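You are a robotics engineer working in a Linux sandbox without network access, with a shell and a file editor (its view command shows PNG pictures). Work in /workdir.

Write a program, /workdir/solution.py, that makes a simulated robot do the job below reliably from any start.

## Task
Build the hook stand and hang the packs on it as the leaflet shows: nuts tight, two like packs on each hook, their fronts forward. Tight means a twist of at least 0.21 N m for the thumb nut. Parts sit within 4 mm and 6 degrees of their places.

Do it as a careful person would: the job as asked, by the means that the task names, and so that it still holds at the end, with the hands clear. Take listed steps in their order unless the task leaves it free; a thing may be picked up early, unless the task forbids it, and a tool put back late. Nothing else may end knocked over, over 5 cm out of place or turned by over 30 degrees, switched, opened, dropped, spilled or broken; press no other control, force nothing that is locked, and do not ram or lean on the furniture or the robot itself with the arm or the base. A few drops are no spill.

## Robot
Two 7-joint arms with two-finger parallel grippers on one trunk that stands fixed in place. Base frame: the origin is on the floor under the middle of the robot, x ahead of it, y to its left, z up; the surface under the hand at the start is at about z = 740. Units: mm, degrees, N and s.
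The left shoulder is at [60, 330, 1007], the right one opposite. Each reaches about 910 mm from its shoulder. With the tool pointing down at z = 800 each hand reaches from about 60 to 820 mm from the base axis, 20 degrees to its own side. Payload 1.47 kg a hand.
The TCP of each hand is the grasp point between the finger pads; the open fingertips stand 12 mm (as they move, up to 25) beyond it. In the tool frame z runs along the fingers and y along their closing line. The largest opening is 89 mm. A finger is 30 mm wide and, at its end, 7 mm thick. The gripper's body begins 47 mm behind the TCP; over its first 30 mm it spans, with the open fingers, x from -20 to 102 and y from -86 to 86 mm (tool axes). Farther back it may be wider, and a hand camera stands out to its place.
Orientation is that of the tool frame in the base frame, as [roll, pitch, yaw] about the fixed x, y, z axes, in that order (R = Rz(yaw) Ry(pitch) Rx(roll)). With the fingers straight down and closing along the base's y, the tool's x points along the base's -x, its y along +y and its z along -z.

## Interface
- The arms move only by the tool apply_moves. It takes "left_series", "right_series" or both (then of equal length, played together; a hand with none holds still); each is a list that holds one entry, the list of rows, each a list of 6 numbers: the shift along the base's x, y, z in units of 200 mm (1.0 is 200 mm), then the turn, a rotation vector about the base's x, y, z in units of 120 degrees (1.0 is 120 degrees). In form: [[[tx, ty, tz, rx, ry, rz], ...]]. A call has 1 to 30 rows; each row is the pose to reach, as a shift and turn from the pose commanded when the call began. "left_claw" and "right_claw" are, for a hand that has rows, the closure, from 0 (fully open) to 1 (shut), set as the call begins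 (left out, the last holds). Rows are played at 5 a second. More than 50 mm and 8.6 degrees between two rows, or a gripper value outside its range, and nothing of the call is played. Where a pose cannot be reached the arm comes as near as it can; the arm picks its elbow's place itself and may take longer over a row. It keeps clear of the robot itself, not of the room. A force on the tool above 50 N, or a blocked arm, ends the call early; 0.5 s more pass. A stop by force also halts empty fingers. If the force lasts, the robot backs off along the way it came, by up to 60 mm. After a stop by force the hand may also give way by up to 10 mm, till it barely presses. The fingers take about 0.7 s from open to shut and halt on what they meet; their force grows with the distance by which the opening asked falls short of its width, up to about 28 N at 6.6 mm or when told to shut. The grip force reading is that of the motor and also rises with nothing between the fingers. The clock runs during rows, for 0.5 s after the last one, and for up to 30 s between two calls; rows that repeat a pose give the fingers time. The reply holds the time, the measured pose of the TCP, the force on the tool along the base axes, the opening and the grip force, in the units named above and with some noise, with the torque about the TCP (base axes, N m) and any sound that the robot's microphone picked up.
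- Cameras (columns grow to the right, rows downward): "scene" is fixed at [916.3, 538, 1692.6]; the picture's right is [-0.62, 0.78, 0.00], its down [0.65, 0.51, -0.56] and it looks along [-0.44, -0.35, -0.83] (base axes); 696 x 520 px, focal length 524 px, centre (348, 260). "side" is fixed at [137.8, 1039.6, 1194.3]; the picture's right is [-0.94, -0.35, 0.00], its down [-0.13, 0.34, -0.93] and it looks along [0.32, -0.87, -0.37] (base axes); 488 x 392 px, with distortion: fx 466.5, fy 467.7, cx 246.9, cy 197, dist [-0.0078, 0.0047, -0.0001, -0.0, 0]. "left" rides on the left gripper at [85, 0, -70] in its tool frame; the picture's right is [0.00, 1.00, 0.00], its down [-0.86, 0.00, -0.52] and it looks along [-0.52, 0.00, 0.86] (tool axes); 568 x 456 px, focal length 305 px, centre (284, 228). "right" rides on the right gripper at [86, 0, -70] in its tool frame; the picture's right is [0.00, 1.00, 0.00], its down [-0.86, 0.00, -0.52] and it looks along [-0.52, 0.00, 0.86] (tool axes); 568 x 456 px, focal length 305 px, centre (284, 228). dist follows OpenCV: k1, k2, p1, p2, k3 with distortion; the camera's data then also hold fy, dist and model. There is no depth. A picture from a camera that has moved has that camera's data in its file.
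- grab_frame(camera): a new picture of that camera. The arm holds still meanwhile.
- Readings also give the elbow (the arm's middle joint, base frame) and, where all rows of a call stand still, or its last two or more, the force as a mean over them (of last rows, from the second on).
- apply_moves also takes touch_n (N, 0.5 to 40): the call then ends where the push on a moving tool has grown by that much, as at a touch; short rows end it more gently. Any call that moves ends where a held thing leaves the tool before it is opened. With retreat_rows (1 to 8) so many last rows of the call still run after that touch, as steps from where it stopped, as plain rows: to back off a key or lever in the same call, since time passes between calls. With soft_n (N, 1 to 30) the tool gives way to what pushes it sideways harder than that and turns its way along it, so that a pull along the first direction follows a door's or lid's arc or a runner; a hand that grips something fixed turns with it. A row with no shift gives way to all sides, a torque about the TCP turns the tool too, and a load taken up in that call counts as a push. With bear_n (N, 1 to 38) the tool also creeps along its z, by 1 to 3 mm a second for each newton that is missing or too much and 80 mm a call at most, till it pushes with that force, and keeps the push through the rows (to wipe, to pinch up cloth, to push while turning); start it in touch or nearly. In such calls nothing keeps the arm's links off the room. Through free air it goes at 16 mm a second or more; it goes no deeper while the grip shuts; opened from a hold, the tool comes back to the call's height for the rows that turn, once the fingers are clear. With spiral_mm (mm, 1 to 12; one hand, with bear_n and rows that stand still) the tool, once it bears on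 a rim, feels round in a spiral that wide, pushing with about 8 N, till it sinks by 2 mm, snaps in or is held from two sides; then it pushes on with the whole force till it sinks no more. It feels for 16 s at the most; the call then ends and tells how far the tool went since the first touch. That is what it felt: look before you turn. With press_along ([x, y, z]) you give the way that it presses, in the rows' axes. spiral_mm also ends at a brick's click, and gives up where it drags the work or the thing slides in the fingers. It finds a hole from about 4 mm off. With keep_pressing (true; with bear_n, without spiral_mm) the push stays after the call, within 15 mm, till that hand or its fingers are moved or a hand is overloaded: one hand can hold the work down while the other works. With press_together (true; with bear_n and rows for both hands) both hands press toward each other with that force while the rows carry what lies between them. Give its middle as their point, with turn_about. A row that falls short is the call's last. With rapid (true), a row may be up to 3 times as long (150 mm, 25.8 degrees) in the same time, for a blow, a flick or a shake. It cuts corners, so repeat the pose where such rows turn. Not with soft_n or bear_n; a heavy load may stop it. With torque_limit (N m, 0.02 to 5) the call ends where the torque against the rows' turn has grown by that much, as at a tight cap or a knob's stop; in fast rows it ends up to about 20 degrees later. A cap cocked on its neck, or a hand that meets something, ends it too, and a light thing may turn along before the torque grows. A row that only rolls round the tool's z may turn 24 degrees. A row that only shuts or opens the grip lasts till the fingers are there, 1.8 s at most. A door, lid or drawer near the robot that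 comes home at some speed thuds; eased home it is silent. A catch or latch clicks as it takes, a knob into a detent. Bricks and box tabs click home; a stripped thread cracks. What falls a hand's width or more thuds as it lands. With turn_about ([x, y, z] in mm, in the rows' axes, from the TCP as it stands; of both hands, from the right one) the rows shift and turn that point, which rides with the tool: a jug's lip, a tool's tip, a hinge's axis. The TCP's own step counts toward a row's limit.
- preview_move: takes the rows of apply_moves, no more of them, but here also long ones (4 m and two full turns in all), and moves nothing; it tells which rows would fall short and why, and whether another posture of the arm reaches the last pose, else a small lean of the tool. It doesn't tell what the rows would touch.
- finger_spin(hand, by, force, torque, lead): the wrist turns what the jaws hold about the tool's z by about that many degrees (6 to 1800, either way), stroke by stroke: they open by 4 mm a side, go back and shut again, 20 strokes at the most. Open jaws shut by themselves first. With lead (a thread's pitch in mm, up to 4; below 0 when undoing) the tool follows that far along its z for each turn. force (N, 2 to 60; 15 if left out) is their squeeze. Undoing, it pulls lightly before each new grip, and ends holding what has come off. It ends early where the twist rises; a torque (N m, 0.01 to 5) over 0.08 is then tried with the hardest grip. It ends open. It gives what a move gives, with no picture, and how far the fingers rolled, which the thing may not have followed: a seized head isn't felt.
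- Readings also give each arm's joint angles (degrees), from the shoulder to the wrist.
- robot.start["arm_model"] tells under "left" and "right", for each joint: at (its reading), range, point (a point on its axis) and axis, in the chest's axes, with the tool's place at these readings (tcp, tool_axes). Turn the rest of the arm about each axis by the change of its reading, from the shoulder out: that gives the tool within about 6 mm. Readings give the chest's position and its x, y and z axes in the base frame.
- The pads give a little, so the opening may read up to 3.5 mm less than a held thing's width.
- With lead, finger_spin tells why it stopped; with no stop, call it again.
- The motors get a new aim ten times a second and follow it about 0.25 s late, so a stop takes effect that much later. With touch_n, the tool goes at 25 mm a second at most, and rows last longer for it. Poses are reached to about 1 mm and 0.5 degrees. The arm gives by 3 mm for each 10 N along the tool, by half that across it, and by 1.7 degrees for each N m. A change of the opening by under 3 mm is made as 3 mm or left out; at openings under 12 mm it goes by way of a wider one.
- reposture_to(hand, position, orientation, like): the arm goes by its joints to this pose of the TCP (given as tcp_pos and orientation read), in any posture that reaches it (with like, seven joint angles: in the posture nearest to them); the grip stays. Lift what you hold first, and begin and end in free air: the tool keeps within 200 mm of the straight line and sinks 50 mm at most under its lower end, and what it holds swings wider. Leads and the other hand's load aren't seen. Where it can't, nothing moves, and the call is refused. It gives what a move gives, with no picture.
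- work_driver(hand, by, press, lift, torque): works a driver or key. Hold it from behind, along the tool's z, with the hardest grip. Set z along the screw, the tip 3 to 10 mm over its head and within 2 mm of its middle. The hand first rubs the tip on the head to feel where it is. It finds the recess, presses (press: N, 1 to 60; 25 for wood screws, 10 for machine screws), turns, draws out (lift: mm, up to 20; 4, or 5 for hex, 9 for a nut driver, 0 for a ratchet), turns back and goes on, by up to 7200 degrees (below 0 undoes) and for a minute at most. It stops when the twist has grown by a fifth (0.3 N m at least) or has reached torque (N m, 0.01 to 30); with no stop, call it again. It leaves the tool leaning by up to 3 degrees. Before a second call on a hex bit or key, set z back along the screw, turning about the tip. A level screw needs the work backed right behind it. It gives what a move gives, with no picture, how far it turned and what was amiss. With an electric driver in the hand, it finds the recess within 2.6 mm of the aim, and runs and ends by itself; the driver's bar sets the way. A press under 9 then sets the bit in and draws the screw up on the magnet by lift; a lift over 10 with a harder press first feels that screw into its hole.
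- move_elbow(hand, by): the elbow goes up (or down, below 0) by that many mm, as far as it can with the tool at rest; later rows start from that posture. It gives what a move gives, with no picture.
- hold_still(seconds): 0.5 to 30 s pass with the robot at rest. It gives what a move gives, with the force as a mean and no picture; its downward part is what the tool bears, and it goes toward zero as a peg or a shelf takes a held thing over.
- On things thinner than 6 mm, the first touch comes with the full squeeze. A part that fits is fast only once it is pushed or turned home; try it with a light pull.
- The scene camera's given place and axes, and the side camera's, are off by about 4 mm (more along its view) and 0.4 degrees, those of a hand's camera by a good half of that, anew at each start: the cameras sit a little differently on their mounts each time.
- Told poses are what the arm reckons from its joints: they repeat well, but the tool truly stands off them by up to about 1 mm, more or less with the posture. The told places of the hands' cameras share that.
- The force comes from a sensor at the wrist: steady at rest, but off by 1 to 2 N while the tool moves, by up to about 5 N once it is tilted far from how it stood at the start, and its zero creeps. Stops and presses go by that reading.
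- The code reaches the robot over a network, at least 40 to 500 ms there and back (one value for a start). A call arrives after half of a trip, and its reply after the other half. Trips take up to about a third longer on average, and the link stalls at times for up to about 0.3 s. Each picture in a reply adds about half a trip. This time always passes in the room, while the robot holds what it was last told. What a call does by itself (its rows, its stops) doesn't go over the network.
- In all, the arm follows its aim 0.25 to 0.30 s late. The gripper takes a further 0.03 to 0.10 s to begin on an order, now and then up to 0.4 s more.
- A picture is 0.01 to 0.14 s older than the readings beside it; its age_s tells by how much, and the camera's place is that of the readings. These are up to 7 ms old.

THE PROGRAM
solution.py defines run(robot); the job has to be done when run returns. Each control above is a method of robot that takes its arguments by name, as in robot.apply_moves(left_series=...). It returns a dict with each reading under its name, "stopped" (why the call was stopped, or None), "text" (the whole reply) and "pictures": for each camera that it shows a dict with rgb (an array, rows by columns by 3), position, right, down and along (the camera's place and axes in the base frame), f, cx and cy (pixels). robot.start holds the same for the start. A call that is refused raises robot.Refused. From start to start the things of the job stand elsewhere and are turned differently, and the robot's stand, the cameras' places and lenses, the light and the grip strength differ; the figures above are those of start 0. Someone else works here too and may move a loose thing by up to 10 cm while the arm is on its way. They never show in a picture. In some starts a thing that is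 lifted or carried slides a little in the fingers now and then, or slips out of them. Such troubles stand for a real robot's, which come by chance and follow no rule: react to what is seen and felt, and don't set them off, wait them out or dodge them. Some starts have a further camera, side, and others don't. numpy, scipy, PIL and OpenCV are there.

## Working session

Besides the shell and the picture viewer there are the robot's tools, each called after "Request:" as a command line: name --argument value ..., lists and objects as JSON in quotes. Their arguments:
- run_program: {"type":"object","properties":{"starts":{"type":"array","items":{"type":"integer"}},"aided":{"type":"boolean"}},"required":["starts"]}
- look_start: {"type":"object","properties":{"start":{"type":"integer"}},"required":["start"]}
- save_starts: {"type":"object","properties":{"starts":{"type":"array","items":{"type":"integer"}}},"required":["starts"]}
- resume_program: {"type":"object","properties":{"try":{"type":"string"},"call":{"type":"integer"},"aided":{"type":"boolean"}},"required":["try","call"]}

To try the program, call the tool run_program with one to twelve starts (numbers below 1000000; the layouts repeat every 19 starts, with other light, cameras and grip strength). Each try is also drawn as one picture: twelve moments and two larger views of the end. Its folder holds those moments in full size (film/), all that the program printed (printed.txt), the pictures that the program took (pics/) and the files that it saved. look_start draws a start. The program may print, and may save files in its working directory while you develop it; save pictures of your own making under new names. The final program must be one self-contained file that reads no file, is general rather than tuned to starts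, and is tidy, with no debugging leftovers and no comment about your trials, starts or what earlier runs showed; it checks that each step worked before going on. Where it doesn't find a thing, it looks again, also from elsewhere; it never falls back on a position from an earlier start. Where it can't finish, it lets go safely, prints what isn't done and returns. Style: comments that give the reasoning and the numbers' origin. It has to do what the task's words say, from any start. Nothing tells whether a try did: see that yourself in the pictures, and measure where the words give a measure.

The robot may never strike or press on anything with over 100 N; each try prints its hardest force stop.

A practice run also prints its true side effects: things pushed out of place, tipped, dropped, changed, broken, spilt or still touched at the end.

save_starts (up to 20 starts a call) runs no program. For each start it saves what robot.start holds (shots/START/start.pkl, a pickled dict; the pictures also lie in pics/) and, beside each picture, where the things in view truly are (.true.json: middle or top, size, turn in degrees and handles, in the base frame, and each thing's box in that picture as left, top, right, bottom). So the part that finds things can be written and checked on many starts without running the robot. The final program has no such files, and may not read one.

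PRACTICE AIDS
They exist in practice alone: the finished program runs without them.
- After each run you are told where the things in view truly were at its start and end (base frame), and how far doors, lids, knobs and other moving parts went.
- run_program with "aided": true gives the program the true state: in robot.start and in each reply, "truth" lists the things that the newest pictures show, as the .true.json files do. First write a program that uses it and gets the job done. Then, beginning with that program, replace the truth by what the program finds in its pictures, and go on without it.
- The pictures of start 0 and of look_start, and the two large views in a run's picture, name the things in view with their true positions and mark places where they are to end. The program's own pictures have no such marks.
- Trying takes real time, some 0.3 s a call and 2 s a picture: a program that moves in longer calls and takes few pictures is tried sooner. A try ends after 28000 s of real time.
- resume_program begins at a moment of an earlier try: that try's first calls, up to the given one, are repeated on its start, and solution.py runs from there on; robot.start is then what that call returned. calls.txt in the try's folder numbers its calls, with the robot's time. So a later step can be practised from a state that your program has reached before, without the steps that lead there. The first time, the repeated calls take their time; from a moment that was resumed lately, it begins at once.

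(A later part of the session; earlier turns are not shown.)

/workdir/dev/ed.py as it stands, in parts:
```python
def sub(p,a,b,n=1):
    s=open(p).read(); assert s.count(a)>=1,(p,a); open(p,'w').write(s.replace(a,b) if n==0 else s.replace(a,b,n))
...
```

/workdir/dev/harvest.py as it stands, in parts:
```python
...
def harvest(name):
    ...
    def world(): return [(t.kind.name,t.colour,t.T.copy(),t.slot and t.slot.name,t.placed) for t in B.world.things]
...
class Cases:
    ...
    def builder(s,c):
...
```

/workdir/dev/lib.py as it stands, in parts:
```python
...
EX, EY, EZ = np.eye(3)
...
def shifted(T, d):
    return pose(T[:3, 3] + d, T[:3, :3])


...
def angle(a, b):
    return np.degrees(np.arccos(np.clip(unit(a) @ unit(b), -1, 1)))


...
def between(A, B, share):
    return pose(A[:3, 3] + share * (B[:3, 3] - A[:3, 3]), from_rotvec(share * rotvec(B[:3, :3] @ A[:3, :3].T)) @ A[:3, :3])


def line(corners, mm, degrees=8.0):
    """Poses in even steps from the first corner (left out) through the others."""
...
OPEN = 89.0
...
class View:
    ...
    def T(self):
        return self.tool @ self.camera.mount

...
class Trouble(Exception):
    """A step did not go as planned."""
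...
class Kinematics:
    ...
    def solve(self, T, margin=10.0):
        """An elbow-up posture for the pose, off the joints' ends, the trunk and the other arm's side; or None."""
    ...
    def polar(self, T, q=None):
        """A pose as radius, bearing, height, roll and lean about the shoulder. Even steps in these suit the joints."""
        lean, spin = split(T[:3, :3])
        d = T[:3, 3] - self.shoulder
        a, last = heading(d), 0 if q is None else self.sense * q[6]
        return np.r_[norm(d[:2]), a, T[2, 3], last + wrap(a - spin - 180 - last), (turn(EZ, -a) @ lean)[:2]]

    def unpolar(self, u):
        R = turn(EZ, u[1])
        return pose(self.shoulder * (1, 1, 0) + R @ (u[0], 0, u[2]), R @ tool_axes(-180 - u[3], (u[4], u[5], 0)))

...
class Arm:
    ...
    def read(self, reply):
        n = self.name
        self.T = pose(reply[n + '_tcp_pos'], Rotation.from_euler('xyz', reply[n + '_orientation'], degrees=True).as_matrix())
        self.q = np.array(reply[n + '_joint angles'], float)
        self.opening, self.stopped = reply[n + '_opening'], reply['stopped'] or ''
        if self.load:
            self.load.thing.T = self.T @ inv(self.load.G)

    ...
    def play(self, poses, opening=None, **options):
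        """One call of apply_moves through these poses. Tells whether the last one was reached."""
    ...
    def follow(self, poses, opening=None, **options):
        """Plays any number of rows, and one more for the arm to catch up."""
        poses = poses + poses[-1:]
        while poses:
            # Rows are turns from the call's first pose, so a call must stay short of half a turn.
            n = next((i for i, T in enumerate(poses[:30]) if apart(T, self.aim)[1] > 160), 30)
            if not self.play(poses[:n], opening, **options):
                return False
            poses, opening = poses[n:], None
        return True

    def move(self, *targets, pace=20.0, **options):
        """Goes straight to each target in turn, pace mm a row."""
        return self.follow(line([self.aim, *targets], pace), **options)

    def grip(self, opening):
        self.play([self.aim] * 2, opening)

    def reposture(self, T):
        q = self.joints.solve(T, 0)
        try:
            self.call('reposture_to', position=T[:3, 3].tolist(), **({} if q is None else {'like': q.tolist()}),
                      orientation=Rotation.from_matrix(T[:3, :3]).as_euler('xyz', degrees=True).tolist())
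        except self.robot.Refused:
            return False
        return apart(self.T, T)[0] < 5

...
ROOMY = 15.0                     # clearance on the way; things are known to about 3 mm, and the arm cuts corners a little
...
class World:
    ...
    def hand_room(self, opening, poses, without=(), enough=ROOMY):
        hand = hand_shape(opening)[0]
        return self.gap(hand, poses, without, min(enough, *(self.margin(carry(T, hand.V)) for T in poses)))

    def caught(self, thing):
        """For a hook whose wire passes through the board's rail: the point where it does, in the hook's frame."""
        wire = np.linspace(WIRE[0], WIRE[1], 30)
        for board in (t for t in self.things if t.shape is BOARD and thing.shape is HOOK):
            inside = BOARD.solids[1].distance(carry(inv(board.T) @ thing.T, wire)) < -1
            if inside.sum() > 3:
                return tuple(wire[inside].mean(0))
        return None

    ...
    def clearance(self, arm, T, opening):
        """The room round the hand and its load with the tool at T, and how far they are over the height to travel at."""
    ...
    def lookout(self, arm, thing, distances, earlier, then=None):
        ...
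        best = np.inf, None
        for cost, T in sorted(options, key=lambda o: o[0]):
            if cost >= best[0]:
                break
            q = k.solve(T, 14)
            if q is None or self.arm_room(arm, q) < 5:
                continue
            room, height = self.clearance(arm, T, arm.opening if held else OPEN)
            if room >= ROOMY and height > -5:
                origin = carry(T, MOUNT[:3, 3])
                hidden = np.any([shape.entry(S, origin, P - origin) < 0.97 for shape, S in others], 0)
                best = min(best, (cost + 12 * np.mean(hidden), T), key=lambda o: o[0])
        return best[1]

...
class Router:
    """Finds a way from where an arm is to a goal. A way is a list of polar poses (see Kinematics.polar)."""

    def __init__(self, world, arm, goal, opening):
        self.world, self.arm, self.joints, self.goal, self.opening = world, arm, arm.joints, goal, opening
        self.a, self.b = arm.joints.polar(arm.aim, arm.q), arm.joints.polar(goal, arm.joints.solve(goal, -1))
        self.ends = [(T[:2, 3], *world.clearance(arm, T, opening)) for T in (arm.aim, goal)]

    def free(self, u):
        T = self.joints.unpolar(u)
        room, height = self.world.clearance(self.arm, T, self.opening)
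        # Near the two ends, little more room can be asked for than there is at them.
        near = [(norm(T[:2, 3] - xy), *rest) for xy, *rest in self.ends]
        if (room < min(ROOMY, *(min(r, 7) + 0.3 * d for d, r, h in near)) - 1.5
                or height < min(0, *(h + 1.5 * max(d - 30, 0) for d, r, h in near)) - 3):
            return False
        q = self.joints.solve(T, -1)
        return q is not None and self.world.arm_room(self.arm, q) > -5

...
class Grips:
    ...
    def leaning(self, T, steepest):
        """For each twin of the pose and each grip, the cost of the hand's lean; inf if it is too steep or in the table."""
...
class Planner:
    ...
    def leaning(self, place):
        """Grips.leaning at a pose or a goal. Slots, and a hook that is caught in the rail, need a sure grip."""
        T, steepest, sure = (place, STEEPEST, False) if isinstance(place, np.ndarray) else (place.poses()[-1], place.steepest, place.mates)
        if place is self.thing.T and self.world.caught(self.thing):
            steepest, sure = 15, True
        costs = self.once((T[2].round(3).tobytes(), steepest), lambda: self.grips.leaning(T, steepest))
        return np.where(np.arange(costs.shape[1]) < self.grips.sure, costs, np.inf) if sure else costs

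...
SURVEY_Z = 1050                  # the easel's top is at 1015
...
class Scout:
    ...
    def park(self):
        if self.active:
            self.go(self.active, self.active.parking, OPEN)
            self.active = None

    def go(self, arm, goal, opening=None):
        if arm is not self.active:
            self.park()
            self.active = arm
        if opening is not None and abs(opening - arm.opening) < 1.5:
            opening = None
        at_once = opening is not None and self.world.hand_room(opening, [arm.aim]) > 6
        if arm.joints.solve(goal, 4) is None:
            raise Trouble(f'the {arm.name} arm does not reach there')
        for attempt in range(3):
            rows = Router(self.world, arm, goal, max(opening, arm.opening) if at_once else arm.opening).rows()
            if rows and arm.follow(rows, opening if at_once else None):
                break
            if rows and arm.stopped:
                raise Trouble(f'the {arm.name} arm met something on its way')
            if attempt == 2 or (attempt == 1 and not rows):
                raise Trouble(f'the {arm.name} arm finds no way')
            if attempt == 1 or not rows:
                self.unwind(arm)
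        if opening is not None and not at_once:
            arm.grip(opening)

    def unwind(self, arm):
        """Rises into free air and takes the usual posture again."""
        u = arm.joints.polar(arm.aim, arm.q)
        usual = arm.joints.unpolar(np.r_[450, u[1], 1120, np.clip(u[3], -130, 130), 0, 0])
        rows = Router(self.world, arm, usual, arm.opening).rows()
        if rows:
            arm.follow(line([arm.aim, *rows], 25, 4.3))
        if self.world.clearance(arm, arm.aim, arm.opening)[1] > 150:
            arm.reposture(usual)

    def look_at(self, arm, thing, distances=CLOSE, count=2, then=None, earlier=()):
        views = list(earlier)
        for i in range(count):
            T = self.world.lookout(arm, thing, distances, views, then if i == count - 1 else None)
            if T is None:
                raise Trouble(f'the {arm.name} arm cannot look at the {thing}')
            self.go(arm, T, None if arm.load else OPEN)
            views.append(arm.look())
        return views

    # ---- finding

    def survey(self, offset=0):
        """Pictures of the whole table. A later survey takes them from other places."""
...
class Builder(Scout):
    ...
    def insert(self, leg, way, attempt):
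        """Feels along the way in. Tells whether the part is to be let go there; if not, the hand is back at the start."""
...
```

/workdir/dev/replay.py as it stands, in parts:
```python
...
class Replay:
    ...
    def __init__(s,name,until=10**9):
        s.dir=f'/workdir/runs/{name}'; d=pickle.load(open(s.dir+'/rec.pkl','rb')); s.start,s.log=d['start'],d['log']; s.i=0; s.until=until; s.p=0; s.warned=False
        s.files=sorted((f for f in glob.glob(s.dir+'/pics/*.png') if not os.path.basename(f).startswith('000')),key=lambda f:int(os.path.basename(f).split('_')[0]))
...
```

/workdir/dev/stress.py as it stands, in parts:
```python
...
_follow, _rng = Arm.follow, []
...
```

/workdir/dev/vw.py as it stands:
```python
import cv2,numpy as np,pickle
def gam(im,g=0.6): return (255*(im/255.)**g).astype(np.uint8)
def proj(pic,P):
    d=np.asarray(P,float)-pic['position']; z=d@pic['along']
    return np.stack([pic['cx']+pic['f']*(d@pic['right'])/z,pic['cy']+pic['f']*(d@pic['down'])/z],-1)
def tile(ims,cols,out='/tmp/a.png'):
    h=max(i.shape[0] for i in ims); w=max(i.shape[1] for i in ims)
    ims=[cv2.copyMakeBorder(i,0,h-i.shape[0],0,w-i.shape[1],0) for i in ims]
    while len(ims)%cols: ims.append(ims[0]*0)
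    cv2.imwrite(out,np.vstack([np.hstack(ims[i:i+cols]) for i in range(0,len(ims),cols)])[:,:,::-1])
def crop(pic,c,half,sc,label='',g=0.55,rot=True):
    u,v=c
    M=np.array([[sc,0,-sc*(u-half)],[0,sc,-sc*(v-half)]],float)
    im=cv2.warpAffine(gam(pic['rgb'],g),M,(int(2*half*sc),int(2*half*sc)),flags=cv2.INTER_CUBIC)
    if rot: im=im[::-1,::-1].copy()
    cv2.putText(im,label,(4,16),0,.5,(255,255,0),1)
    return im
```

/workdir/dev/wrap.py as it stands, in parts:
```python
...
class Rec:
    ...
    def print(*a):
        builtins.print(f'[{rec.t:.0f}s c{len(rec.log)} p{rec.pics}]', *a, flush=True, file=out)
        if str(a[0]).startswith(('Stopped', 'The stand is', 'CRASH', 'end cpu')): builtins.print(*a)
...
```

```bash
cd /workdir && cat src/h_build.py; cat dev/wrap.py dev/stress.py dev/harvest.py
```

```text
# ---------------------------------------------------------------- the job

TIGHT = 0.3                      # N m; the task asks for 0.21, and the wrist's reading is not exact
SQUEEZE = 8.0                    # asking for 6.6 mm less than a thing's width gives the full grip
PATIENCE = 12                    # setbacks at one slot before giving up


class Builder(Scout):
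    def __init__(self, robot):
        super().__init__(robot)
        self.failures = []

    # ---- choosing

    def planner(self, thing, mates=()):
        """Changing arms takes time, and so does measuring again what the other arm has seen."""
        costs = {arm: 5.0 * (arm is not self.active) + 3.0 * (thing.seen_by is not arm)
                 + 2.0 * any(m.thing.seen_by is not arm for m in mates) for arm in self.arms}
        return Planner(self.world, thing, costs, self.failures)

    def parts_for(self, slot):
        return [slot.thing] if slot.thing else [t for t in self.all(slot.kind.name) if t.colour == slot.colour and not t.slot]

    def choose(self, slot):
        """The next leg toward filling a slot."""
        things = self.parts_for(slot)
        # What lies on the base goes first, while it can still be reached.
        first = [t for t in things if gap(t.shape, t.T, BASE, self.base.T, 5) < 5]
        for group in (first, [t for t in things if t not in first]):
            planners = [self.planner(t, slot.mates) for t in sorted(group, key=lambda t: t.seen_by is None)]
            leg = cheapest(p.leg(p.thing.T, slot) for p in planners) or next(filter(None, (p.first_leg(slot) for p in planners)), None)
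            if leg:
                return leg
        for thing in things:
            leg = self.make_room(thing, slot) or (not thing.slot and self.planner(thing).drag())
            if leg:
                return leg
            thing.seen_by = None
        slot.misfits += 2 * bool(slot.thing)
        raise Trouble(f'no grip brings a part to the place of the {slot.name}')

    def make_room(self, thing, slot):
        """A leg that takes away a loose thing which is in the way, of the slot or of the part."""
        def free(*without):
            planner = self.planner(thing)
            planner.world = World(self.world.known(*without), self.world.table)
            return planner.possible(place)

        place = thing.T if self.planner(thing).possible(slot) else slot
        points = [slot.poses()[-1][:3, 3], thing.middle]
        near = {t: t.shape.distance(carry(inv(t.T), points[place is not slot])) for t in self.world.known(thing) if t.kind.loose and not t.slot}
        near = sorted((t for t in near if near[t] < 150), key=near.get)
        if near and free(*near):
            # One that is enough by itself comes first.
            for blocker in itertools.chain(filter(free, near), near):
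                leg = self.planner(blocker).aside(points)
                if leg:
                    return leg
        return None

    # ---- handling

    def pick(self, leg):
        arm, thing, width = leg.arm, leg.thing, leg.grip.width
        self.go(arm, backed(thing.T @ leg.before @ leg.grip.G, leg.hover), leg.wide)
        # Things may have been moved while the arm was on its way.
        view = arm.look()
        if not (self.remeasure(thing, [view]) and self.watch([view], thing)):
            thing.seen_by = None
            raise Trouble(f'the {thing} or a neighbour has moved')
        thing.T, thing.seen_by = thing.T @ leg.before, None
        tool = thing.T @ leg.grip.G
        arm.move(backed(tool, 40), tool, pace=5, touch_n=5)
        if apart(arm.T, tool)[0] < 2.5:
            arm.grip(width - SQUEEZE)
        if not -4.5 < arm.opening - width < 2.5:
            self.back_off(leg)
            raise Trouble(f'the fingers did not get hold of the {thing}')
        arm.load = Load(thing, inv(thing.T) @ arm.T, width)
        if thing.slot:
            thing.slot.misfits += 1
            thing.slot.thing = thing.slot = None

    def back_off(self, leg):
        arm, arm.load = leg.arm, None
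        arm.grip(leg.wide)
        arm.move(backed(arm.aim, leg.hover), pace=10)
        self.claim(leg.thing)

    def lift(self, leg):
        """Takes the load from where it lies, gently; if it is held fast, it is left there."""
        arm, crossing = leg.arm, self.world.caught(leg.thing)
        if crossing:
            self.free_wire(arm, leg.thing.T, crossing)
        start = arm.aim
        if not arm.move(*[shifted(start, d) for d in leg.away], pace=8, touch_n=8):
            arm.move(start, pace=5, touch_n=8)
            self.back_off(leg)
            raise Trouble(f'the {leg.thing} does not come free')

    @staticmethod
    def free_wire(arm, T, crossing):
        """A wire that lies through the rail binds when it is lifted slowly, so it is drawn out in one short stroke.

        Where the saddle is right against the rail, the wire is first tipped, and the stroke leads away from the rail.
        """
        if crossing[1] < -30:
            arm.play([shifted(arm.aim, 60 * EZ - 10 * T[:3, 1])] * 3, rapid=True)
        else:
            arm.move(shifted(arm.aim, 5 * EZ), shifted(turned(arm.aim, turn(T[:3, 0], 7), carry(T, crossing)), 5 * EZ), pace=4)
            arm.play([shifted(arm.aim, 35 * EZ + 22 * T[:3, 1])] * 3)

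    @staticmethod
    def in_fingers(load, views):
        """The load's pose by pictures that share one pose of the tool, the share of its edges found, and whether it has moved.

        Its weight may have slid it between the pads, or swung it round them.
        """
        tool, shape = views[0].tool, close_shape(load.thing)
        taken, closing, pads = tool @ inv(load.G), tool[:3, 1], carry(tool, (0, 0, 15))
        # The pictures hardly tell a shift along the line of sight, so the load is only free to go downward.
        across = unit(np.cross(closing, 0.01 * tool[:3, 2] - EZ))
        axes = np.c_[across, closing, np.cross(across, closing)]
        best = fit(shape, taken, views, IN_FINGERS, axes=axes)
        seeds = [shifted(turned(taken, turn(closing, a), pads), down * axes[:, 2])
                 for down, a in itertools.product((0, 2.5, 5, 8, 11, 14), (0, -5, 5, -10, 10, -16, 16))]
        other = max((fit(shape, S, views, IN_FINGERS, reaches=COARSE[3:], axes=axes) for S in seeds), key=lambda f: f[1])
        T, share = other if other[1] > best[1] + 0.1 else best
        # Smaller changes than these are within the error of this measurement.
        return T, share, norm(carry(inv(T), pads) - carry(inv(taken), pads)) > 1.4 or apart(T, taken)[1] > 2.8

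    def check_grip(self, arm, view, doubt):
        """Measures how the load lies in the fingers, and tells whether it is seen there."""
        load, here = arm.load, arm.aim
        T, share, slid = self.in_fingers(load, [view])
        if slid or doubt or share < SEEN:
            # An edge behind the load can pass for one of its own, but not in a second picture from a little way off.
            arm.move(shifted(here, 15 * EZ), shifted(here, 25 * EZ + 20 * here[:3, 1]), pace=5, touch_n=5)
            second = arm.look()
            arm.move(shifted(here, 15 * EZ), here, pace=5, touch_n=5)
            second.tool = view.tool
            T, share, slid = self.in_fingers(load, [view, second])
        if slid and share > SEEN:
            load.G = inv(T) @ view.tool
            load.thing.T = arm.T @ inv(load.G)
        return share > SEEN

    def insert(self, leg, way, attempt):
        """Feels along the way in. Tells whether the part is to be let go there; if not, the hand is back at the start."""
        arm, threading = leg.arm, leg.goal.mates and leg.thing.shape is PACK
        # A pack must not push the light stand about. Other parts are aimed 3 mm deep, which presses them home with 5 N.
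        ahead = way if threading else way[:-1] + [shifted(way[-1], -3 * EZ)]
        arm.move(*ahead, pace=3.0, touch_n=2.5 + attempt if threading else 7)
        stop, short = arm.T, way[-1][:3, 3] - arm.T[:3, 3]
        if (norm(short) if threading else -short[2]) < leg.goal.slack:
            return True
        passed = sum(apart(T, way[-1])[0] > norm(short) for T in way)
        arm.move(between(stop, way[max(passed, 1) - 1], 0.3), pace=2)
        if arm.move(*way[max(passed, 1) - 1::-1], pace=4, touch_n=5):
            return False
        # What does not come back has taken hold; pulling at it would drag the stand.
        arm.move(stop, pace=3, touch_n=5)
        return True

    def place(self, leg):
        arm, goal, thing = leg.arm, leg.goal, leg.thing

        def way():
            return [P @ leg.after @ arm.load.G for P in goal.poses()]

        for attempt in range(6):
            if apart(arm.aim, way()[0])[0] > 8 or apart(arm.aim, way()[0])[1] > 4:
                self.go(arm, way()[0])
            view = arm.look()
            if not self.check_grip(arm, view, attempt > 1) and goal.mates:
                raise Trouble(f'the {thing} is not seen in the fingers as it was taken')
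            if self.world.hand_room(leg.grip.width, line(way(), 15), [thing]) < 0.3 or arm.joints.solve(way()[-1], 2) is None:
                raise Trouble(f'the {thing} has slid too far in the fingers')
            if not all([self.remeasure(m.thing, [view]) for m in goal.mates]):
                self.check_stand(arm, goal)
            elif apart(arm.aim, way()[0])[0] < 8:
                # If the aim was not good enough, the next tries go a little round it.
                side = 0.6 * attempt * turn(EZ, 137 * attempt) @ EX if attempt > 1 else 0 * EX
                if self.insert(leg, [shifted(T, side) for T in way()], attempt):
                    return
        raise Trouble(f'the {thing} does not go in')

    def check_stand(self, arm, slot):
        """The stand may have shifted."""
        for thing in dict.fromkeys([self.base] + [m.thing for m in slot.mates]):
            self.examine(arm, thing)

    def let_go(self, leg):
        arm, thing = leg.arm, leg.thing
        # The bent arm would spring forward as the fingers open, so the push is eased first.
        if apart(arm.aim, arm.T)[0] > 1.5:
            arm.move(between(arm.T, arm.aim, 0.25))
        for hook in leg.goal.mates if thing.shape is PACK else ():
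            hook.thing.T = sagged(hook.thing.T)
        arm.load, thing.T = None, leg.goal.poses()[-1]
        if leg.goal.mates:
            thing.slot, thing.placed, leg.goal.thing = leg.goal, False, thing
        if thing.shape is NUT and leg.goal.mates:
            self.tighten(arm, leg.goal)
        else:
            arm.grip(leg.release)
        arm.move(backed(arm.aim, 15), pace=5)
        arm.move(backed(arm.aim, HOVER - 15), pace=20)

    def tighten(self, arm, slot):
        """Runs the nut down its M6 stud (1 mm a turn); one call gets about two and a half of the six turns done."""
        seat = slot.poses()[-1][2, 3]
        for _ in range(6):
            arm.call('finger_spin', by=1800, lead=1.0, torque=TIGHT)
            slot.fast = 'torque asked for' in arm.stopped
            if slot.fast:
                return
            # The fingers ride up on the nut. At this height their tips are on its rim and clear of the bar's ribs.
            arm.move(shifted(arm.aim, (seat + 34 - arm.aim[2, 3]) * EZ), pace=2, touch_n=5)

    def transfer(self, leg):
        arm, thing, start = leg.arm, leg.thing, leg.thing.T
        nudge = thing.slot is leg.goal and thing.shape in (PACK, NUT) and apart(start, leg.goal.poses()[-1])[1] < 60
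        self.failures += [(arm, P @ S @ leg.grip.G) for P, S in ((start, leg.before), (leg.goal.poses()[-1], leg.after))]
        self.pick(leg)
        if nudge and thing.shape is NUT:
            # A nut that may be on the thread is never pulled; it is only set on it and turned further.
            arm.move(shifted(arm.aim, leg.goal.poses()[-1][:3, 3] - thing.T[:3, 3]), pace=2.5, touch_n=6)
        elif nudge:
            # A pack that is on its hook already is only lifted off the wire and moved along it.
            way = [shifted(arm.aim, (HOLE_R - WIRE_R) * EZ)] + [P @ arm.load.G for P in leg.goal.poses()[-2:]]
            arm.move(*way, pace=2.5, touch_n=6)
        else:
            self.lift(leg)
            self.place(leg)
        del self.failures[-2:]
        self.let_go(leg)
        self.examine(arm, thing)

    def drag(self, leg):
        """Presses on the thing with about 5 N, and slides it along; the pads hold better than the table does."""
        arm, thing, tool = leg.arm, leg.thing, leg.thing.T @ leg.grip.G
        over, thing.seen_by = shifted(tool, 12 * EZ), None
        self.failures.append((arm, tool))
        self.go(arm, backed(over, leg.hover), 0)
        if arm.move(over, pace=5, touch_n=5) and not arm.move(shifted(tool, -8 * EZ), pace=1, touch_n=3):
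            # A nut tips on its narrow foot if it is pressed hard or drawn fast.
            press, pace = (0.8, 2) if thing.shape is NUT else (1.6, 4)
            start = shifted(arm.T, -press * EZ)
            arm.move(start)
            arm.move(shifted(start, leg.away[0]), pace=pace, touch_n=10)
            thing.T = shifted(thing.T, (arm.T - start)[:3, 3] * (1, 1, 0))
        over = shifted(arm.aim, 10 * EZ)
        arm.move(over, backed(over, HOVER), pace=5, touch_n=8)
        self.examine(arm, thing)

    def lay_down(self, arm):
        """Puts the load on a free spot; where there is none, it is lowered till it touches."""
        thing = arm.load.thing
        leg = self.planner(thing).lay_down(arm)
        if leg:
            self.go(arm, leg.goal.poses()[0] @ leg.after @ arm.load.G)
        arm.move(shifted(arm.aim, (TABLE - 20 - lowest(thing.shape, thing.T)) * EZ), pace=3, touch_n=4)
        arm.load, thing.seen_by = None, None
        arm.grip(arm.opening + 14)
        arm.move(backed(arm.aim, HOVER), pace=10)

    # ---- the whole

    def prepare(self):
        self.wake()
        for offset in (0, 30, 60):
            views = self.survey(offset)
            if not self.base:
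                self.find_base(views)
            if self.base:
                self.take_stock(views, 300 if offset else 0)
                if self.all('easel') and (offset or not any(self.missing(*item) for item in STOCK)):
                    break
        else:
            raise Trouble('the base or the leaflet is not to be found')
        for arm in sorted(self.arms, key=lambda a: a is not self.active):
            self.persist(lambda: arm.camera.tuned or self.tune(arm, views))
        for thing in self.world.known(self.base):
            self.refit(thing, views)
        self.slots = leaflet_steps(self.base)

    def advance(self, slot):
        """One step toward filling a slot: a measurement, or a move of one thing."""
        things = self.parts_for(slot)
        if not things:
            self.take_stock(self.survey(15 * (slot.troubles % 5)), 300)
            raise Trouble(f'there was no part for the {slot.name}')
        # What seems to lie oddly, or has given trouble, gets a close look before any plan is made.
        for thing in things:
            if thing.seen_by is None and (slot.troubles or thing.slot or tilt_of(thing.T) > 20):
                arm = self.viewer(thing)
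                return self.examine(arm, thing) if arm else self.lose(thing)
        leg = self.choose(slot)
        for thing in [m.thing for m in leg.goal.mates] + [leg.thing]:
            if thing.seen_by is not leg.arm:
                then = backed(thing.T @ leg.before @ leg.grip.G, leg.hover) if thing is leg.thing else None
                return self.examine(leg.arm, thing, then)
        return self.transfer(leg) if leg.grip.width else self.drag(leg)

    def tidy_up(self):
        """After a setback: empties the hand, and finds what is lost."""
        for arm in self.arms:
            if arm.load:
                self.lay_down(arm)
        while self.lost:
            self.search(self.lost[0])

    def attempt(self, step):
        """Runs a step. Tells whether it went without trouble."""
        try:
            self.tidy_up()
            step()
            return True
        except Dropped as trouble:
            print(f'Setback: {trouble}.')
            self.lose(trouble.thing)
        except Trouble as trouble:
            print(f'Setback: {trouble}.')
        return False

    def persist(self, step):
        if not any(self.attempt(step) for _ in range(4)):
            raise Trouble('a step fails again and again')

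    def review(self):
        """Looks at the whole stand once more; a later part may have disturbed an earlier one."""
        arm = self.active
        views = self.look_at(arm, self.all('bar')[0], (260, 320), 4)
        # A part that is gone frees the one under it, so the last come first.
        for thing in [slot.thing for slot in self.slots[::-1] if slot.thing]:
            T, share = fit(close_shape(thing), thing.T, views, SEATED, self.world.bodies(thing), COARSE[2:])
            off, twist = thing.kind.differ(T, thing.T)
            if share < SEEN or off > 3 or twist > 4.5:
                self.examine(arm, thing)

    def open_slots(self):
        return [s for s in self.slots if not (s.thing and s.thing.placed)]

    def build(self):
        for _ in range(3):
            while self.open_slots():
                slot = self.open_slots()[0]
                slot.steps += 1
                slot.troubles += not self.attempt(lambda: self.advance(slot))
                if slot.troubles > PATIENCE or slot.steps > 6 * PATIENCE:
                    raise Trouble(f'the {slot.name} cannot be put in place')
            if self.attempt(self.review) and not self.open_slots():
                return


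def run(robot):
    builder = Builder(robot)
    try:
        builder.prepare()
        builder.build()
    except Trouble as trouble:
        print(f'Stopped: {trouble}.')
    builder.lost = []
    for _ in range(3):
        if builder.attempt(builder.park):
            break
    undone = [s.name for s in builder.slots if s in builder.open_slots() or not s.within()] if builder.slots else ['everything']
    print('Not done: ' + ', '.join(undone) + '.' if undone else 'The stand is built and all packs hang on it.')


# ==== development wrapper
import builtins, pickle, time, traceback
class Rec:
    def __init__(s, robot):
        s.robot, s.Refused, s.start = robot, robot.Refused, robot.start
        s.log, s.t, s.pics, s.truth = [], 0, 0, robot.start.get('truth')
    def __getattr__(s, name):
        def f(**k):
            try: r = getattr(s.robot, name)(**k)
            except s.Refused as e:
                s.log.append((name, k, 'refused ' + str(e))); print('   refused', name, str(e)[:200]); raise
            q = {a: b for a, b in r.items() if a != 'pictures'}
            q['pictures'] = {c: {a: b for a, b in p.items() if a != 'rgb'} for c, p in (r.get('pictures') or {}).items()}
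            s.pics += len(q['pictures']); s.t = r.get('t', s.t); s.truth = r.get('truth', s.truth)
            s.log.append((name, k, q))
            if r.get('stopped') and name != 'grab_frame': print('   stop:', name, r['stopped'][:90])
            return r
        return f
def save(rec):
    pickle.dump(dict(start={a: b for a, b in rec.start.items() if a != 'pictures'}, log=rec.log), open('rec.pkl', 'wb'))
_run = run
PATIENCE = 8
def run(robot):
    global print
    rec = Rec(robot)
    out = open('log.txt', 'w')
    def print(*a):
        builtins.print(f'[{rec.t:.0f}s c{len(rec.log)} p{rec.pics}]', *a, flush=True, file=out)
        if str(a[0]).startswith(('Stopped', 'The stand is', 'CRASH', 'end cpu')): builtins.print(*a)
    tr, cg, ex = Builder.transfer, Builder.check_grip, Scout.examine
    def transfer(self, leg):
        a, b = leg.thing.T @ leg.before @ leg.grip.G, leg.goal.poses()[-1] @ leg.after @ leg.grip.G
        print(f"{leg.arm.name} {leg.thing} {leg.thing.T[:3,3].round()} -> {getattr(leg.goal,'name','spot')} cost {leg.cost:.1f} tilts {angle(a[:3,2],-EZ):.0f} {angle(b[:3,2],-EZ):.0f} G {leg.grip.G[:3,3].round()} cpu {time.process_time():.0f}")
        tr(self, leg)
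    def check_grip(self, arm, view, doubt):
        G, n = arm.load.G, rec.pics; ok = cg(self, arm, view, doubt); D = inv(G) @ arm.load.G
        if rec.pics > n: print('   in hand', D[:3, 3].round(1), rotvec(D[:3, :3]).round(1), ok)
        return ok
    def examine(self, arm, thing, then=None):
        T = thing.T; ex(self, arm, thing, then); d = thing.kind.differ(T, thing.T)
        if d[0] > 3 or (d[1] > 5 and thing.shape is not NUT): print(f'   examine {thing}: moved {d[0]:.1f} mm {d[1]:.0f} deg, up {thing.T[2,:3].round(2)}')
    dr = Builder.drag
    def drag(self, leg):
        print(f"{leg.arm.name} DRAG {leg.thing} {leg.thing.T[:3,3].round()} by {leg.away[0].round()}"); dr(self, leg)
    Builder.drag = drag
    Builder.transfer, Builder.check_grip, Scout.examine = transfer, check_grip, examine
    try: _run(rec)
    except Exception: print('CRASH', traceback.format_exc())
    finally: save(rec)
    print(f'end cpu {time.process_time():.0f}')


# ==== stress: the fingers let go at random, to exercise the recovery
_follow, _rng = Arm.follow, []
ODDS = {'post': 0.45, 'bar': 0.3, 'nut': 0.3, 'hook': 0.18, 'pack': 0.1}
def follow(self, poses, opening=None, **options):
    if not _rng:
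        _rng.append(np.random.default_rng(int(abs(sum(self.robot.start['left_tcp_pos']) + sum(self.robot.start['right_tcp_pos'])) * 10)))
        _rng.append({})
    rng, n = _rng
    if self.load and len(poses) > 2:
        name = self.load.thing.kind.name
        if n.get(name, 0) < 2 and sum(n.values()) < 6 and rng.random() < ODDS[name] * (0.25 if options else 1):
            n[name] = n.get(name, 0) + 1
            k, w = int(rng.integers(1, len(poses) - 1)), self.load.width
            if not self.play(poses[:min(k, 30)], None, **options): return False
            print(f'   FORCED DROP {name} at {self.load.thing.T[:3,3].round()}')
            self.play(poses[min(k, 30):][:1], w + 3, **options)
            self.play([self.aim] * 2); self.grip(w - 8)
            return _follow(self, poses[min(k, 30):], None, **options)
    return _follow(self, poses, opening, **options)
Arm.follow = follow
"""replays tries with their own code and keeps the cases of each perception step, for offline tests -> dev/cases/NAME.pkl"""
import sys; sys.path.insert(0,'/workdir/dev')
from replay import *
os.makedirs('/workdir/dev/cases',exist_ok=True)
def harvest(name):
    name,_,until=name.partition(':')
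    m=module(name); m.print=lambda *a:None; m.PATIENCE=8; R=Replay(name,int(until or 10**9)); B=m.Builder(R); cases=[]
    look=m.Arm.look
    def keep(self): v=look(self); v.index=R.p-1; return v
    m.Arm.look=keep
    def world(): return [(t.kind.name,t.colour,t.T.copy(),t.slot and t.slot.name,t.placed) for t in B.world.things]
    def note(what,**k): cases.append(dict(what=what,call=R.i,world=world(),mounts={a.name:a.camera.mount.copy() for a in B.arms},**k)); return cases[-1]
    def idx(t): return B.world.things.index(t) if t in B.world.things else None
    cg,ju,lo,ch,re,ts,tr=B.check_grip,B.judge,B.locate,B.choose,B.remeasure,B.take_stock,B.transfer
    def check_grip(arm,view,*a):
        c=note('grip',view=view.index,G=arm.load.G.copy(),thing=idx(arm.load.thing),arm=arm.name); ok=cg(arm,view,*a); c['G1']=arm.load.G.copy(); return ok
    def judge(slot,views,**k):
        t=slot.thing; c=note('judge',views=[v.index for v in views],thing=idx(t),slot=slot.name); r=ju(slot,views,**k); c['T']=t.T.copy(); c['want']=slot.poses()[-1]; return r
    def locate(t,views): c=note('locate',views=[v.index for v in views],thing=idx(t)); lo(t,views); c['T']=t.T.copy()
    def remeasure(t,views): c=note('remeasure',views=[v.index for v in views],thing=idx(t)); c['ok']=re(t,views); c['T']=t.T.copy(); return c['ok']
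    def take_stock(views,*a): note('stock',views=[v.index for v in views]); ts(views,*a)
    fails=[]
    def choose(slot):
        c=note('choose',slot=slot.name)
        if fails.count(slot.name)>=2: raise Halt
        try: return ch(slot)
        except m.Trouble: c['failed']=True; fails.append(slot.name); raise
    def transfer(leg): note('leg',thing=idx(leg.thing),G=leg.grip.G,width=leg.grip.width,before=leg.before,after=leg.after,goal=leg.goal.poses(),arm=leg.arm.name); tr(leg)
    B.check_grip,B.judge,B.locate,B.choose,B.remeasure,B.take_stock,B.transfer=check_grip,judge,locate,choose,remeasure,take_stock,transfer
    try: B.prepare(); B.build()
    except (Halt,m.Trouble): pass
    pickle.dump(dict(cases=cases,tables={a.name:a.camera.table for a in B.arms},table=B.world.table.V[:4,:2]),open(f'/workdir/dev/cases/{name}.pkl','wb')); print(name,len(cases),R.i,len(R.log),flush=True)
class Cases:
    def __init__(s,name,L):
        s.name,s.L=name,L; d=pickle.load(open(f'/workdir/dev/cases/{name}.pkl','rb')); s.cases,s.tables,s.table=d['cases'],d['tables'],d['table']
        s.R=R=Replay(name); s.meta=[]; last=R.start
        for i,(n,a,r) in enumerate(R.log):
            if isinstance(r,str): continue
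            if 'left_tcp_pos' in r: last=r
            for c,pic in r['pictures'].items(): s.meta.append((c,pic,last,r.get('truth'),i+1))
    def of(s,what): return [c for c in s.cases if c['what']==what]
    def builder(s,c):
        L=s.L
        class S: start=s.R.start
        B=L.Builder(S); B.world.table=L.Solid(s.table,-1e4,1e4)
        for a in B.arms: a.camera.mount,a.camera.table=c['mounts'][a.name],s.tables[a.name]; a.aim=a.T=a.parking; a.q=a.joints.solve(a.T)
        B.world.things=[L.Thing(L.KINDS[n],col,T) for n,col,T,*_ in c['world']]; B.active=B.arms[0]
        if B.all('base'):
            B.base=B.all('base')[0]; B.slots=L.leaflet_steps(B.base)
            for t,(*_,sl,pl) in zip(B.world.things,c['world']):
                for x in B.slots:
                    if x.name==sl: x.thing,t.slot,t.placed=t,x,pl
        return B
    def view(s,B,i):
        c,pic,last,truth,call=s.meta[i]; arm=B.arms[c=='right']
        v=s.L.View(arm.camera,dict(pic,rgb=cv2.imread(s.R.files[i])[...,::-1].copy()),np.array(last[c+'_tcp_pos']),last[c+'_opening']); v.truth,v.index,v.call=truth,i,call; return v
NAMES={'base':'base','post':'post','bar':'crossbar','hook':'saddle','pack':'pack'}
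def truth_of(truth,kind,p):
    ts=[t for t in truth or [] if NAMES.get(kind,'none') in t['name']]
    return min(ts,key=lambda t:np.linalg.norm(np.array(t['centre'])-p),default=None)
if __name__=='__main__':
    for n in sys.argv[1:]: harvest(n)
```

```bash
cd /workdir && cat dev/ed.py dev/build.sh dev/lg.sh dev/calls.py; ls runs | tail -14; tail -40 runs/022_start102/log.txt; python dev/calls.py 022_start102 196 225
```

```text
def sub(p,a,b,n=1):
    s=open(p).read(); assert s.count(a)>=1,(p,a); open(p,'w').write(s.replace(a,b) if n==0 else s.replace(a,b,n))
def between(p,a,b,new):
    s=open(p).read(); i=s.index(a); j=s.index(b,i) if b else len(s); open(p,'w').write(s[:i]+new+s[j:])
A,B,C,D,E,F,G,H=['/workdir/src/'+n+'.py' for n in 'a_geom b_parts c_fit d_find e_arm f_plan g_scout h_build'.split()]
#!/bin/bash
# build.sh [extra files]: library + extras -> solution.py
cd /workdir; cat src/[a-z]_*.py > dev/lib.py; cat dev/lib.py "$@" > solution.py
#!/bin/bash
# compact log of a try
grep -v "stop: apply_moves stopped in row .* changed by as much\|twist at the wrist\|review.* 0\.[5-9]. [01]\.. " /workdir/runs/$1/log.txt | sed 's/ cpu [0-9]*$//; s/ degrees off its place.//; s/ \+/ /g; s/\. / /g; s/Setback: /! /; s/Not done.*//' | cut -c1-170
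"""calls.py try from to: the recorded calls"""
import sys; sys.path.insert(0,'/workdir/dev')
from replay import *
R=Replay(sys.argv[1]); np.set_printoptions(suppress=True,linewidth=200); p=0
for i,(n,a,r) in enumerate(R.log,1):
    if not isinstance(r,str): p+=len(r['pictures'])
    if int(sys.argv[2])<=i<=int(sys.argv[3]):
        if isinstance(r,str): print(i,n,r); continue
        if n=='preview_move': print(i,'preview',r['text'][:150]) if 'every' not in r['text'] else 0; continue
        if n=='grab_frame': print(i,'pic',p-1); continue
        h=a.get('hand') or ('left' if 'left_series' in a else 'right'); rows=a.get(h+'_series',[[]])[0]
        o={k:(round(89*(1-v),1) if 'claw' in k else v) for k,v in a.items() if 'series' not in k and k not in('hand','like','position','orientation')}
        print(i,n[:6],len(rows),np.round(np.array(rows[-1][:3])*200,1) if rows else '',o,'tcp',np.round(r[h+'_tcp_pos'],1),'F',np.round(r[h+'_wrist_force'],1),'open',r[h+'_opening'],'g',r[h+'_grasp_force'],(r['stopped'] or '')[:int(sys.argv[4]) if len(sys.argv)>4 else 60],r.get('sound','') or '')
021_start71
021_start81
022_start100
022_start101
022_start102
022_start103
022_start104
022_start105
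022_start106
022_start107
022_start108
022_start109
022_start110
022_start111
[153s c100 p30] left post [655. 300. 748.] -> left post cost 0.1 tilts 0 0 G [  0.   0. 123.] cpu 61
[170s c109 p31]    FORCED DROP post at [578.  90. 853.]
[173s c112 p31] Setback: the post slipped out of the fingers.
[173s c112 p31] The post is not where it was.
[181s c121 p34] The nut is not where it was.
[221s c133 p38] left post [655. 230. 747.] -> left post cost 0.3 tilts 0 0 G [  0.   0. 123.] cpu 94
[241s c141 p39]    FORCED DROP post at [685. 137. 793.]
[245s c144 p39] Setback: the post slipped out of the fingers.
[245s c144 p39] The post is not where it was.
[276s c159 p44] The hook is not where it was.
[293s c169 p47] left post [566. 153. 756.] -> left post cost 22.9 tilts 38 52 G [  0. -23.  90.] cpu 116
[324s c180 p49]    stop: apply_moves stopped in row 19 (left hand): the force on the tool changed by as much as was asked; the 
[334s c189 p51] The left post sits 0.5 mm and 0.7 degrees off its place.
[334s c189 p51] left post [740. 137. 754.] -> spot cost 28.4 tilts 44 45 G [ 0. 26. 27.] cpu 121
[374s c219 p54] Setback: the left arm finds no way.
[378s c234 p55] Setback: the left arm finds no way.
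[382s c249 p56] Setback: the left arm finds no way.
[386s c264 p57] Setback: the left arm finds no way.
[393s c270 p59] left post [485. 399. 748.] -> right post cost 20.9 tilts 38 52 G [  0. -27.  93.] cpu 129
[393s c282 p59] Setback: the left arm finds no way.
[393s c282 p59] left post [485. 399. 748.] -> right post cost 25.9 tilts 38 52 G [  0. -27.  93.] cpu 132
[393s c294 p59] Setback: the left arm finds no way.
[393s c294 p59] left post [485. 399. 748.] -> right post cost 36.3 tilts 30 60 G [  0. -27. 120.] cpu 134
[393s c306 p59] Setback: the left arm finds no way.
[393s c306 p59] left post [485. 399. 748.] -> right post cost 41.3 tilts 30 60 G [  0. -27. 120.] cpu 136
[393s c318 p59] Setback: the left arm finds no way.
[393s c318 p59] left post [485. 399. 748.] -> right post cost 56.3 tilts 30 60 G [  0. -27. 120.] cpu 138
[393s c330 p59] Setback: the left arm finds no way.
[393s c330 p59] Stopped: the right post cannot be put in place.
[393s c342 p59] Setback: the left arm finds no way.
[393s c354 p59] Setback: the left arm finds no way.
[393s c366 p59] Setback: the left arm finds no way.
[393s c366 p59] Not done: right post, crossbar, left nut, right nut, hook 1, hook 2, hook 3, hook 4, back pink pack, back yellow pack, back blue pack, back purple pack, front pink pack, front yellow pack, front blue pack, front purple pack.
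[393s c366 p59] end cpu 143
197 apply_ 30 [-155.5  241.1   28.5] {} tcp [593.4 350.9 848.3] F [-0.6 -1.7 -1.2] open 15.9 g 21.6  
198 apply_ 14 [-84.3  61.3 -44.9] {} tcp [509.3 411.3 803.6] F [ 0.2 -3.5 -1. ] open 15.9 g 21.3  
199 pic 52
200 apply_ 13 [ -0.1   0.2 -33. ] {'touch_n': 7} tcp [509.1 412.6 772.3] F [-1.  -3.1  4.3] open 15.9 g 22.0  
201 apply_ 2 [0.1 0.4 1.2] {} tcp [509.2 412.6 772.3] F [-0.2 -3.4  2.4] open 15.9 g 22.2  
202 apply_ 2 [0. 0. 0.] {'left_claw': 28.0} tcp [509.2 412.4 771.5] F [ 0.2 -3.3 -0.3] open 28.4 g 0.2  
203 apply_ 5 [-9.2 -5.4 10.6] {} tcp [499.6 407.4 782.7] F [ 0.5 -3.5 -0.4] open 28.4 g 0.0  
204 apply_ 4 [-24.4 -14.3  28.2] {} tcp [475.9 392.5 810.9] F [ 0.3 -3.6 -0.5] open 28.4 g 0.0  
206 apply_ 10 [100.6  50.4  72.6] {'left_claw': 89.0} tcp [576.  443.4 883.1] F [-0.1 -0.1  0.3] open 88.8 g 0.0  
207 pic 53
208 preview left hand would fall short: row 5, 6, 7, 8, 9 (row 5: joint 6, 7 at its end (1 is at the shoulder); short by 8.0 mm and 7.0 degrees; another posture o
209 preview left hand would fall short: row 6, 7, 8, 9, 10, 11 (row 6: joint 6, 7 at its end (1 is at the shoulder); short by 10.0 mm and 8.0 degrees; another pos
210 preview left hand would fall short: row 5, 6, 7, 8, 9, 10, 11, 12 (row 5: joint 6, 7 at its end (1 is at the shoulder); short by 8.0 mm and 7.0 degrees; anoth
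211 preview left hand would fall short: row 5, 6, 7, 8, 9, 10, 11, 12, 13 (row 5: joint 6, 7 at its end (1 is at the shoulder); short by 8.0 mm and 7.0 degrees; a
212 preview left hand would fall short: row 6 (row 6: joint 5, 6 at its end (1 is at the shoulder); short by 37.0 mm and 0.0 degrees; another posture of the arm r
213 preview left hand would fall short: row 6 (row 6: joint 5, 6 at its end (1 is at the shoulder); short by 39.0 mm and 0.0 degrees; another posture of the arm r
214 preview left hand would fall short: row 6, 7 (row 6: joint 5, 6 at its end (1 is at the shoulder); short by 6.0 mm and 0.0 degrees; another posture of the arm
215 preview left hand would fall short: row 5, 6 (row 5: joint 5, 6 at its end (1 is at the shoulder); short by 15.0 mm and 0.0 degrees; another posture of the ar
216 preview left hand would fall short: row 5, 6, 7, 8, 9 (row 5: joint 6, 7 at its end (1 is at the shoulder); short by 8.0 mm and 7.0 degrees; another posture o
217 preview left hand would fall short: row 6, 7, 8, 9, 10, 11 (row 6: joint 6, 7 at its end (1 is at the shoulder); short by 10.0 mm and 8.0 degrees; another pos
218 preview left hand would fall short: row 5, 6, 7, 8, 9, 10, 11, 12 (row 5: joint 6, 7 at its end (1 is at the shoulder); short by 8.0 mm and 7.0 degrees; anoth
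219 preview left hand would fall short: row 5, 6, 7, 8, 9, 10, 11, 12, 13 (row 5: joint 6, 7 at its end (1 is at the shoulder); short by 8.0 mm and 7.0 degrees; a
221 apply_ 2 [0. 0. 0.] {} tcp [576.1 443.3 883.2] F [0.  0.1 0.4] open 88.8 g 0.2  
222 pic 54
223 preview left hand would fall short: row 5, 6, 7, 8, 9 (row 5: joint 6, 7 at its end (1 is at the shoulder); short by 8.0 mm and 6.0 degrees; another posture o
224 preview left hand would fall short: row 6, 7, 8, 9, 10, 11 (row 6: joint 6, 7 at its end (1 is at the shoulder); short by 10.0 mm and 8.0 degrees; another pos
225 preview left hand would fall short: row 5, 6, 7, 8, 9, 10, 11, 12 (row 5: joint 6, 7 at its end (1 is at the shoulder); short by 8.0 mm and 7.0 degrees; anoth
```

```bash
cd /workdir && python - <<'EOF'
import sys; sys.path.insert(0,'dev')
from ed import *
sub(F,'''    def caught(self, thing):''','''    def swing_room(self, a, b, T):
        """The room for the fingers to go from one opening to another; a thing may stand between them."""
        return min(self.hand_room(w, [T]) for w in (a, b, *range(0, int(OPEN), 18)) if min(a, b) <= w <= max(a, b))

    def caught(self, thing):''')
sub(F,'''            if room >= ROOMY and height > -5:
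''','''            if room >= ROOMY and height > -5 and (held or self.swing_room(0, OPEN, T) > 8):
''')
between(G,'''        if opening is not None and abs(opening - arm.opening) < 1.5:''','''    def look_at(''','''        if arm.joints.solve(goal, 4) is None:
            raise Trouble(f'the {arm.name} arm does not reach there')
        # The fingers are set before the way is planned, or else at its end.
        if opening is not None and self.world.swing_room(arm.opening, opening, arm.aim) > 6:
            arm.open_to(opening)
        for attempt in range(3):
            rows = Router(self.world, arm, goal).rows()
            if rows and arm.follow(rows):
                break
            if rows and arm.stopped:
                self.recoil(arm)
                raise Trouble(f'the {arm.name} arm met something on its way')
            if attempt == 2 or (attempt == 1 and not rows):
                raise Trouble(f'the {arm.name} arm finds no way')
            if attempt == 1 or not rows:
                self.unwind(arm)
        if opening is not None:
            arm.open_to(opening)

    def recoil(self, arm):
        """After a bump nothing is sure to be where it was seen, so the hand leaves upward and all is measured anew."""
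        for thing in self.world.things:
            thing.seen_by = None
        arm.move(shifted(arm.aim, max(SURVEY_Z - arm.aim[2, 3], 0) * EZ), pace=5, touch_n=6)

    def unwind(self, arm):
        """Rises into free air and takes the usual posture again. A wrist that has flipped over may only get up leaning."""
        radius, bearing, _, roll, *lean = arm.joints.polar(arm.aim, arm.q)
        usual = arm.joints.unpolar(np.r_[450, bearing, 1120, np.clip(roll, -130, 130), 0, 0])
        others = [arm.joints.unpolar(np.r_[r, bearing, 1120, roll, tilt])
                  for tilt, r in itertools.product(((0, -30), lean, (0, -55), (30, -30), (-30, -30)), (radius, 450))]
        rows = next(filter(None, (Router(self.world, arm, T).rows() for T in [usual] + others if arm.joints.solve(T, 0) is not None)), None)
        if rows:
            arm.follow(line([arm.aim, *rows], 25, 4.3))
        if self.world.clearance(arm, arm.aim, arm.opening)[1] > 150:
            arm.reposture(usual)

''')
sub(F,'''    def __init__(self, world, arm, goal, opening):
        self.world, self.arm, self.joints, self.goal, self.opening = world, arm, arm.joints, goal, opening
''','''    def __init__(self, world, arm, goal):
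        self.world, self.arm, self.joints, self.goal = world, arm, arm.joints, goal
''')
sub(F,'''*world.clearance(arm, T, opening)) for T in''','''*world.clearance(arm, T, arm.opening)) for T in''')
sub(F,'''self.world.clearance(self.arm, T, self.opening)''','''self.world.clearance(self.arm, T, self.arm.opening)''')
sub(E,'''    def follow(self, poses, opening=None, **options):''','''    def follow(self, poses, **options):''')
sub(E,'''            if not self.play(poses[:n], opening, **options):
                return False
            poses, opening = poses[n:], None
''','''            if not self.play(poses[:n], **options):
                return False
            poses = poses[n:]
''')
sub(E,'''    def reposture(self, T):''','''    def open_to(self, opening):
        if abs(opening - self.opening) > 1.5:
            self.grip(opening)

    def reposture(self, T):''')
sub('dev/stress.py','def follow(self, poses, opening=None, **options):','def follow(self, poses, **options):')
sub('dev/stress.py','_follow(self, poses[min(k, 30):], None, **options)','_follow(self, poses[min(k, 30):], **options)')
sub('dev/stress.py','_follow(self, poses, opening, **options)','_follow(self, poses, **options)')
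EOF
grep -n "Router(" src/*.py dev/*.py | grep -v lib.py; cat dev/replay.py
cat > dev/t_unwind.py <<'EOF'


import sys; sys.path.insert(0,'/workdir/dev')
def run(robot):
    import harvest, types
    L = types.SimpleNamespace(**globals())
    C = harvest.Cases('022_start102', L)
    c = [c for c in C.cases if c['call'] <= 207][-1]
    B = C.builder(c)
    print(sorted(robot.start))
    r = robot.hold_still(seconds=0.5)
    for a in B.arms: a.robot = robot; a.read(r); a.aim = a.T.copy()
    arm = B.active = B.arms[0]
    print(arm.q, arm.T[:3,3])
    pv = arm.gets_through
    def gt(p): ok = pv(p); print('  preview', ok, p[-1][:3,3].round(), angle(p[-1][:3,2],-EZ).round()); return ok
    arm.gets_through = gt
    B.unwind(arm)
    print(arm.q, arm.T[:3,3])
    B.park()
    print(arm.q, arm.T[:3,3])
EOF
bash dev/build.sh dev/t_unwind.py
```

```text
src/g_scout.py:51:            rows = Router(self.world, arm, goal).rows()
src/g_scout.py:76:        rows = next(filter(None, (Router(self.world, arm, T).rows() for T in [usual] + others if arm.joints.solve(T, 0) is not None)), None)
dev/t_route.py:18:    W,arm=setup(c); t0=time.time(); used.clear(); rows=Router(W,arm,c['goal'],c['opening']).rows(); dt=time.time()-t0; tot+=dt
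"""replay a recorded try offline: B,R=replay('012_start3',call) stops before that call and returns the Builder; own=True uses the try's own code"""
import os; os.environ['OMP_NUM_THREADS']=os.environ['OPENBLAS_NUM_THREADS']='1'
import sys,pickle,glob,types,json; sys.path.insert(0,'/workdir/dev')
import numpy as np, cv2
from vw import gam,tile
class Halt(BaseException): pass
class Refused(Exception): pass
class Replay:
    Refused=Refused
    def __init__(s,name,until=10**9):
        s.dir=f'/workdir/runs/{name}'; d=pickle.load(open(s.dir+'/rec.pkl','rb')); s.start,s.log=d['start'],d['log']; s.i=0; s.until=until; s.p=0; s.warned=False
        s.files=sorted((f for f in glob.glob(s.dir+'/pics/*.png') if not os.path.basename(f).startswith('000')),key=lambda f:int(os.path.basename(f).split('_')[0]))
    def __getattr__(s,name):
        def f(**k):
            if s.i>=min(s.until,len(s.log)): raise Halt
            n,a,r=s.log[s.i]; s.i+=1
            if n!=name: print('diverged at',s.i,n,name); raise Halt
            if isinstance(r,str): raise Refused(r)
            r=dict(r); r['pictures']={c:dict(p) for c,p in r['pictures'].items()}
            for c,p in r['pictures'].items(): p['rgb']=cv2.imread(s.files[s.p])[...,::-1].copy(); s.p+=1
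            return r
        return f
def module(name):
    whole=open(f'/workdir/runs/{name}/solution.py').read(); src=whole.split('# ==== development wrapper')[0]
    if '# ==== stress' in whole: src+=whole[whole.index('# ==== stress'):]
    m=types.ModuleType('old'); exec(compile(src,f'/workdir/runs/{name}/solution.py','exec'),m.__dict__); return m
def replay(name,until,m=None):
    m=m or module(name); R=Replay(name,until); B=m.Builder(R); B.views=[]
    look=m.Arm.look
    def keep(self): v=look(self); B.views.append(v); return v
    m.Arm.look=keep
    try: B.prepare(); B.build()
    except Halt: pass
    except m.Trouble as t: print('Trouble',t)
    m.Arm.look=look
    return B,m
def views(name,L,mounts=None):
    """all the try's pictures as Views of the library L, with the tool readings of the moment"""
    R=Replay(name); cams={n:L.Camera() for n in ('left','right')}; last=R.start; vs=[]; p=0
    for i,(n,a,r) in enumerate(R.log):
        if isinstance(r,str): continue
        if 'left_tcp_pos' in r: last=r
        for c,pic in r['pictures'].items():
            pic=dict(pic,rgb=cv2.imread(R.files[p])[...,::-1].copy()); p+=1
            v=L.View(cams[c],pic,np.array(last[c+'_tcp_pos']),last[c+'_opening']); v.name,v.call,v.truth=c,i+1,r.get('truth'); vs.append(v)
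    return vs,cams,R
```

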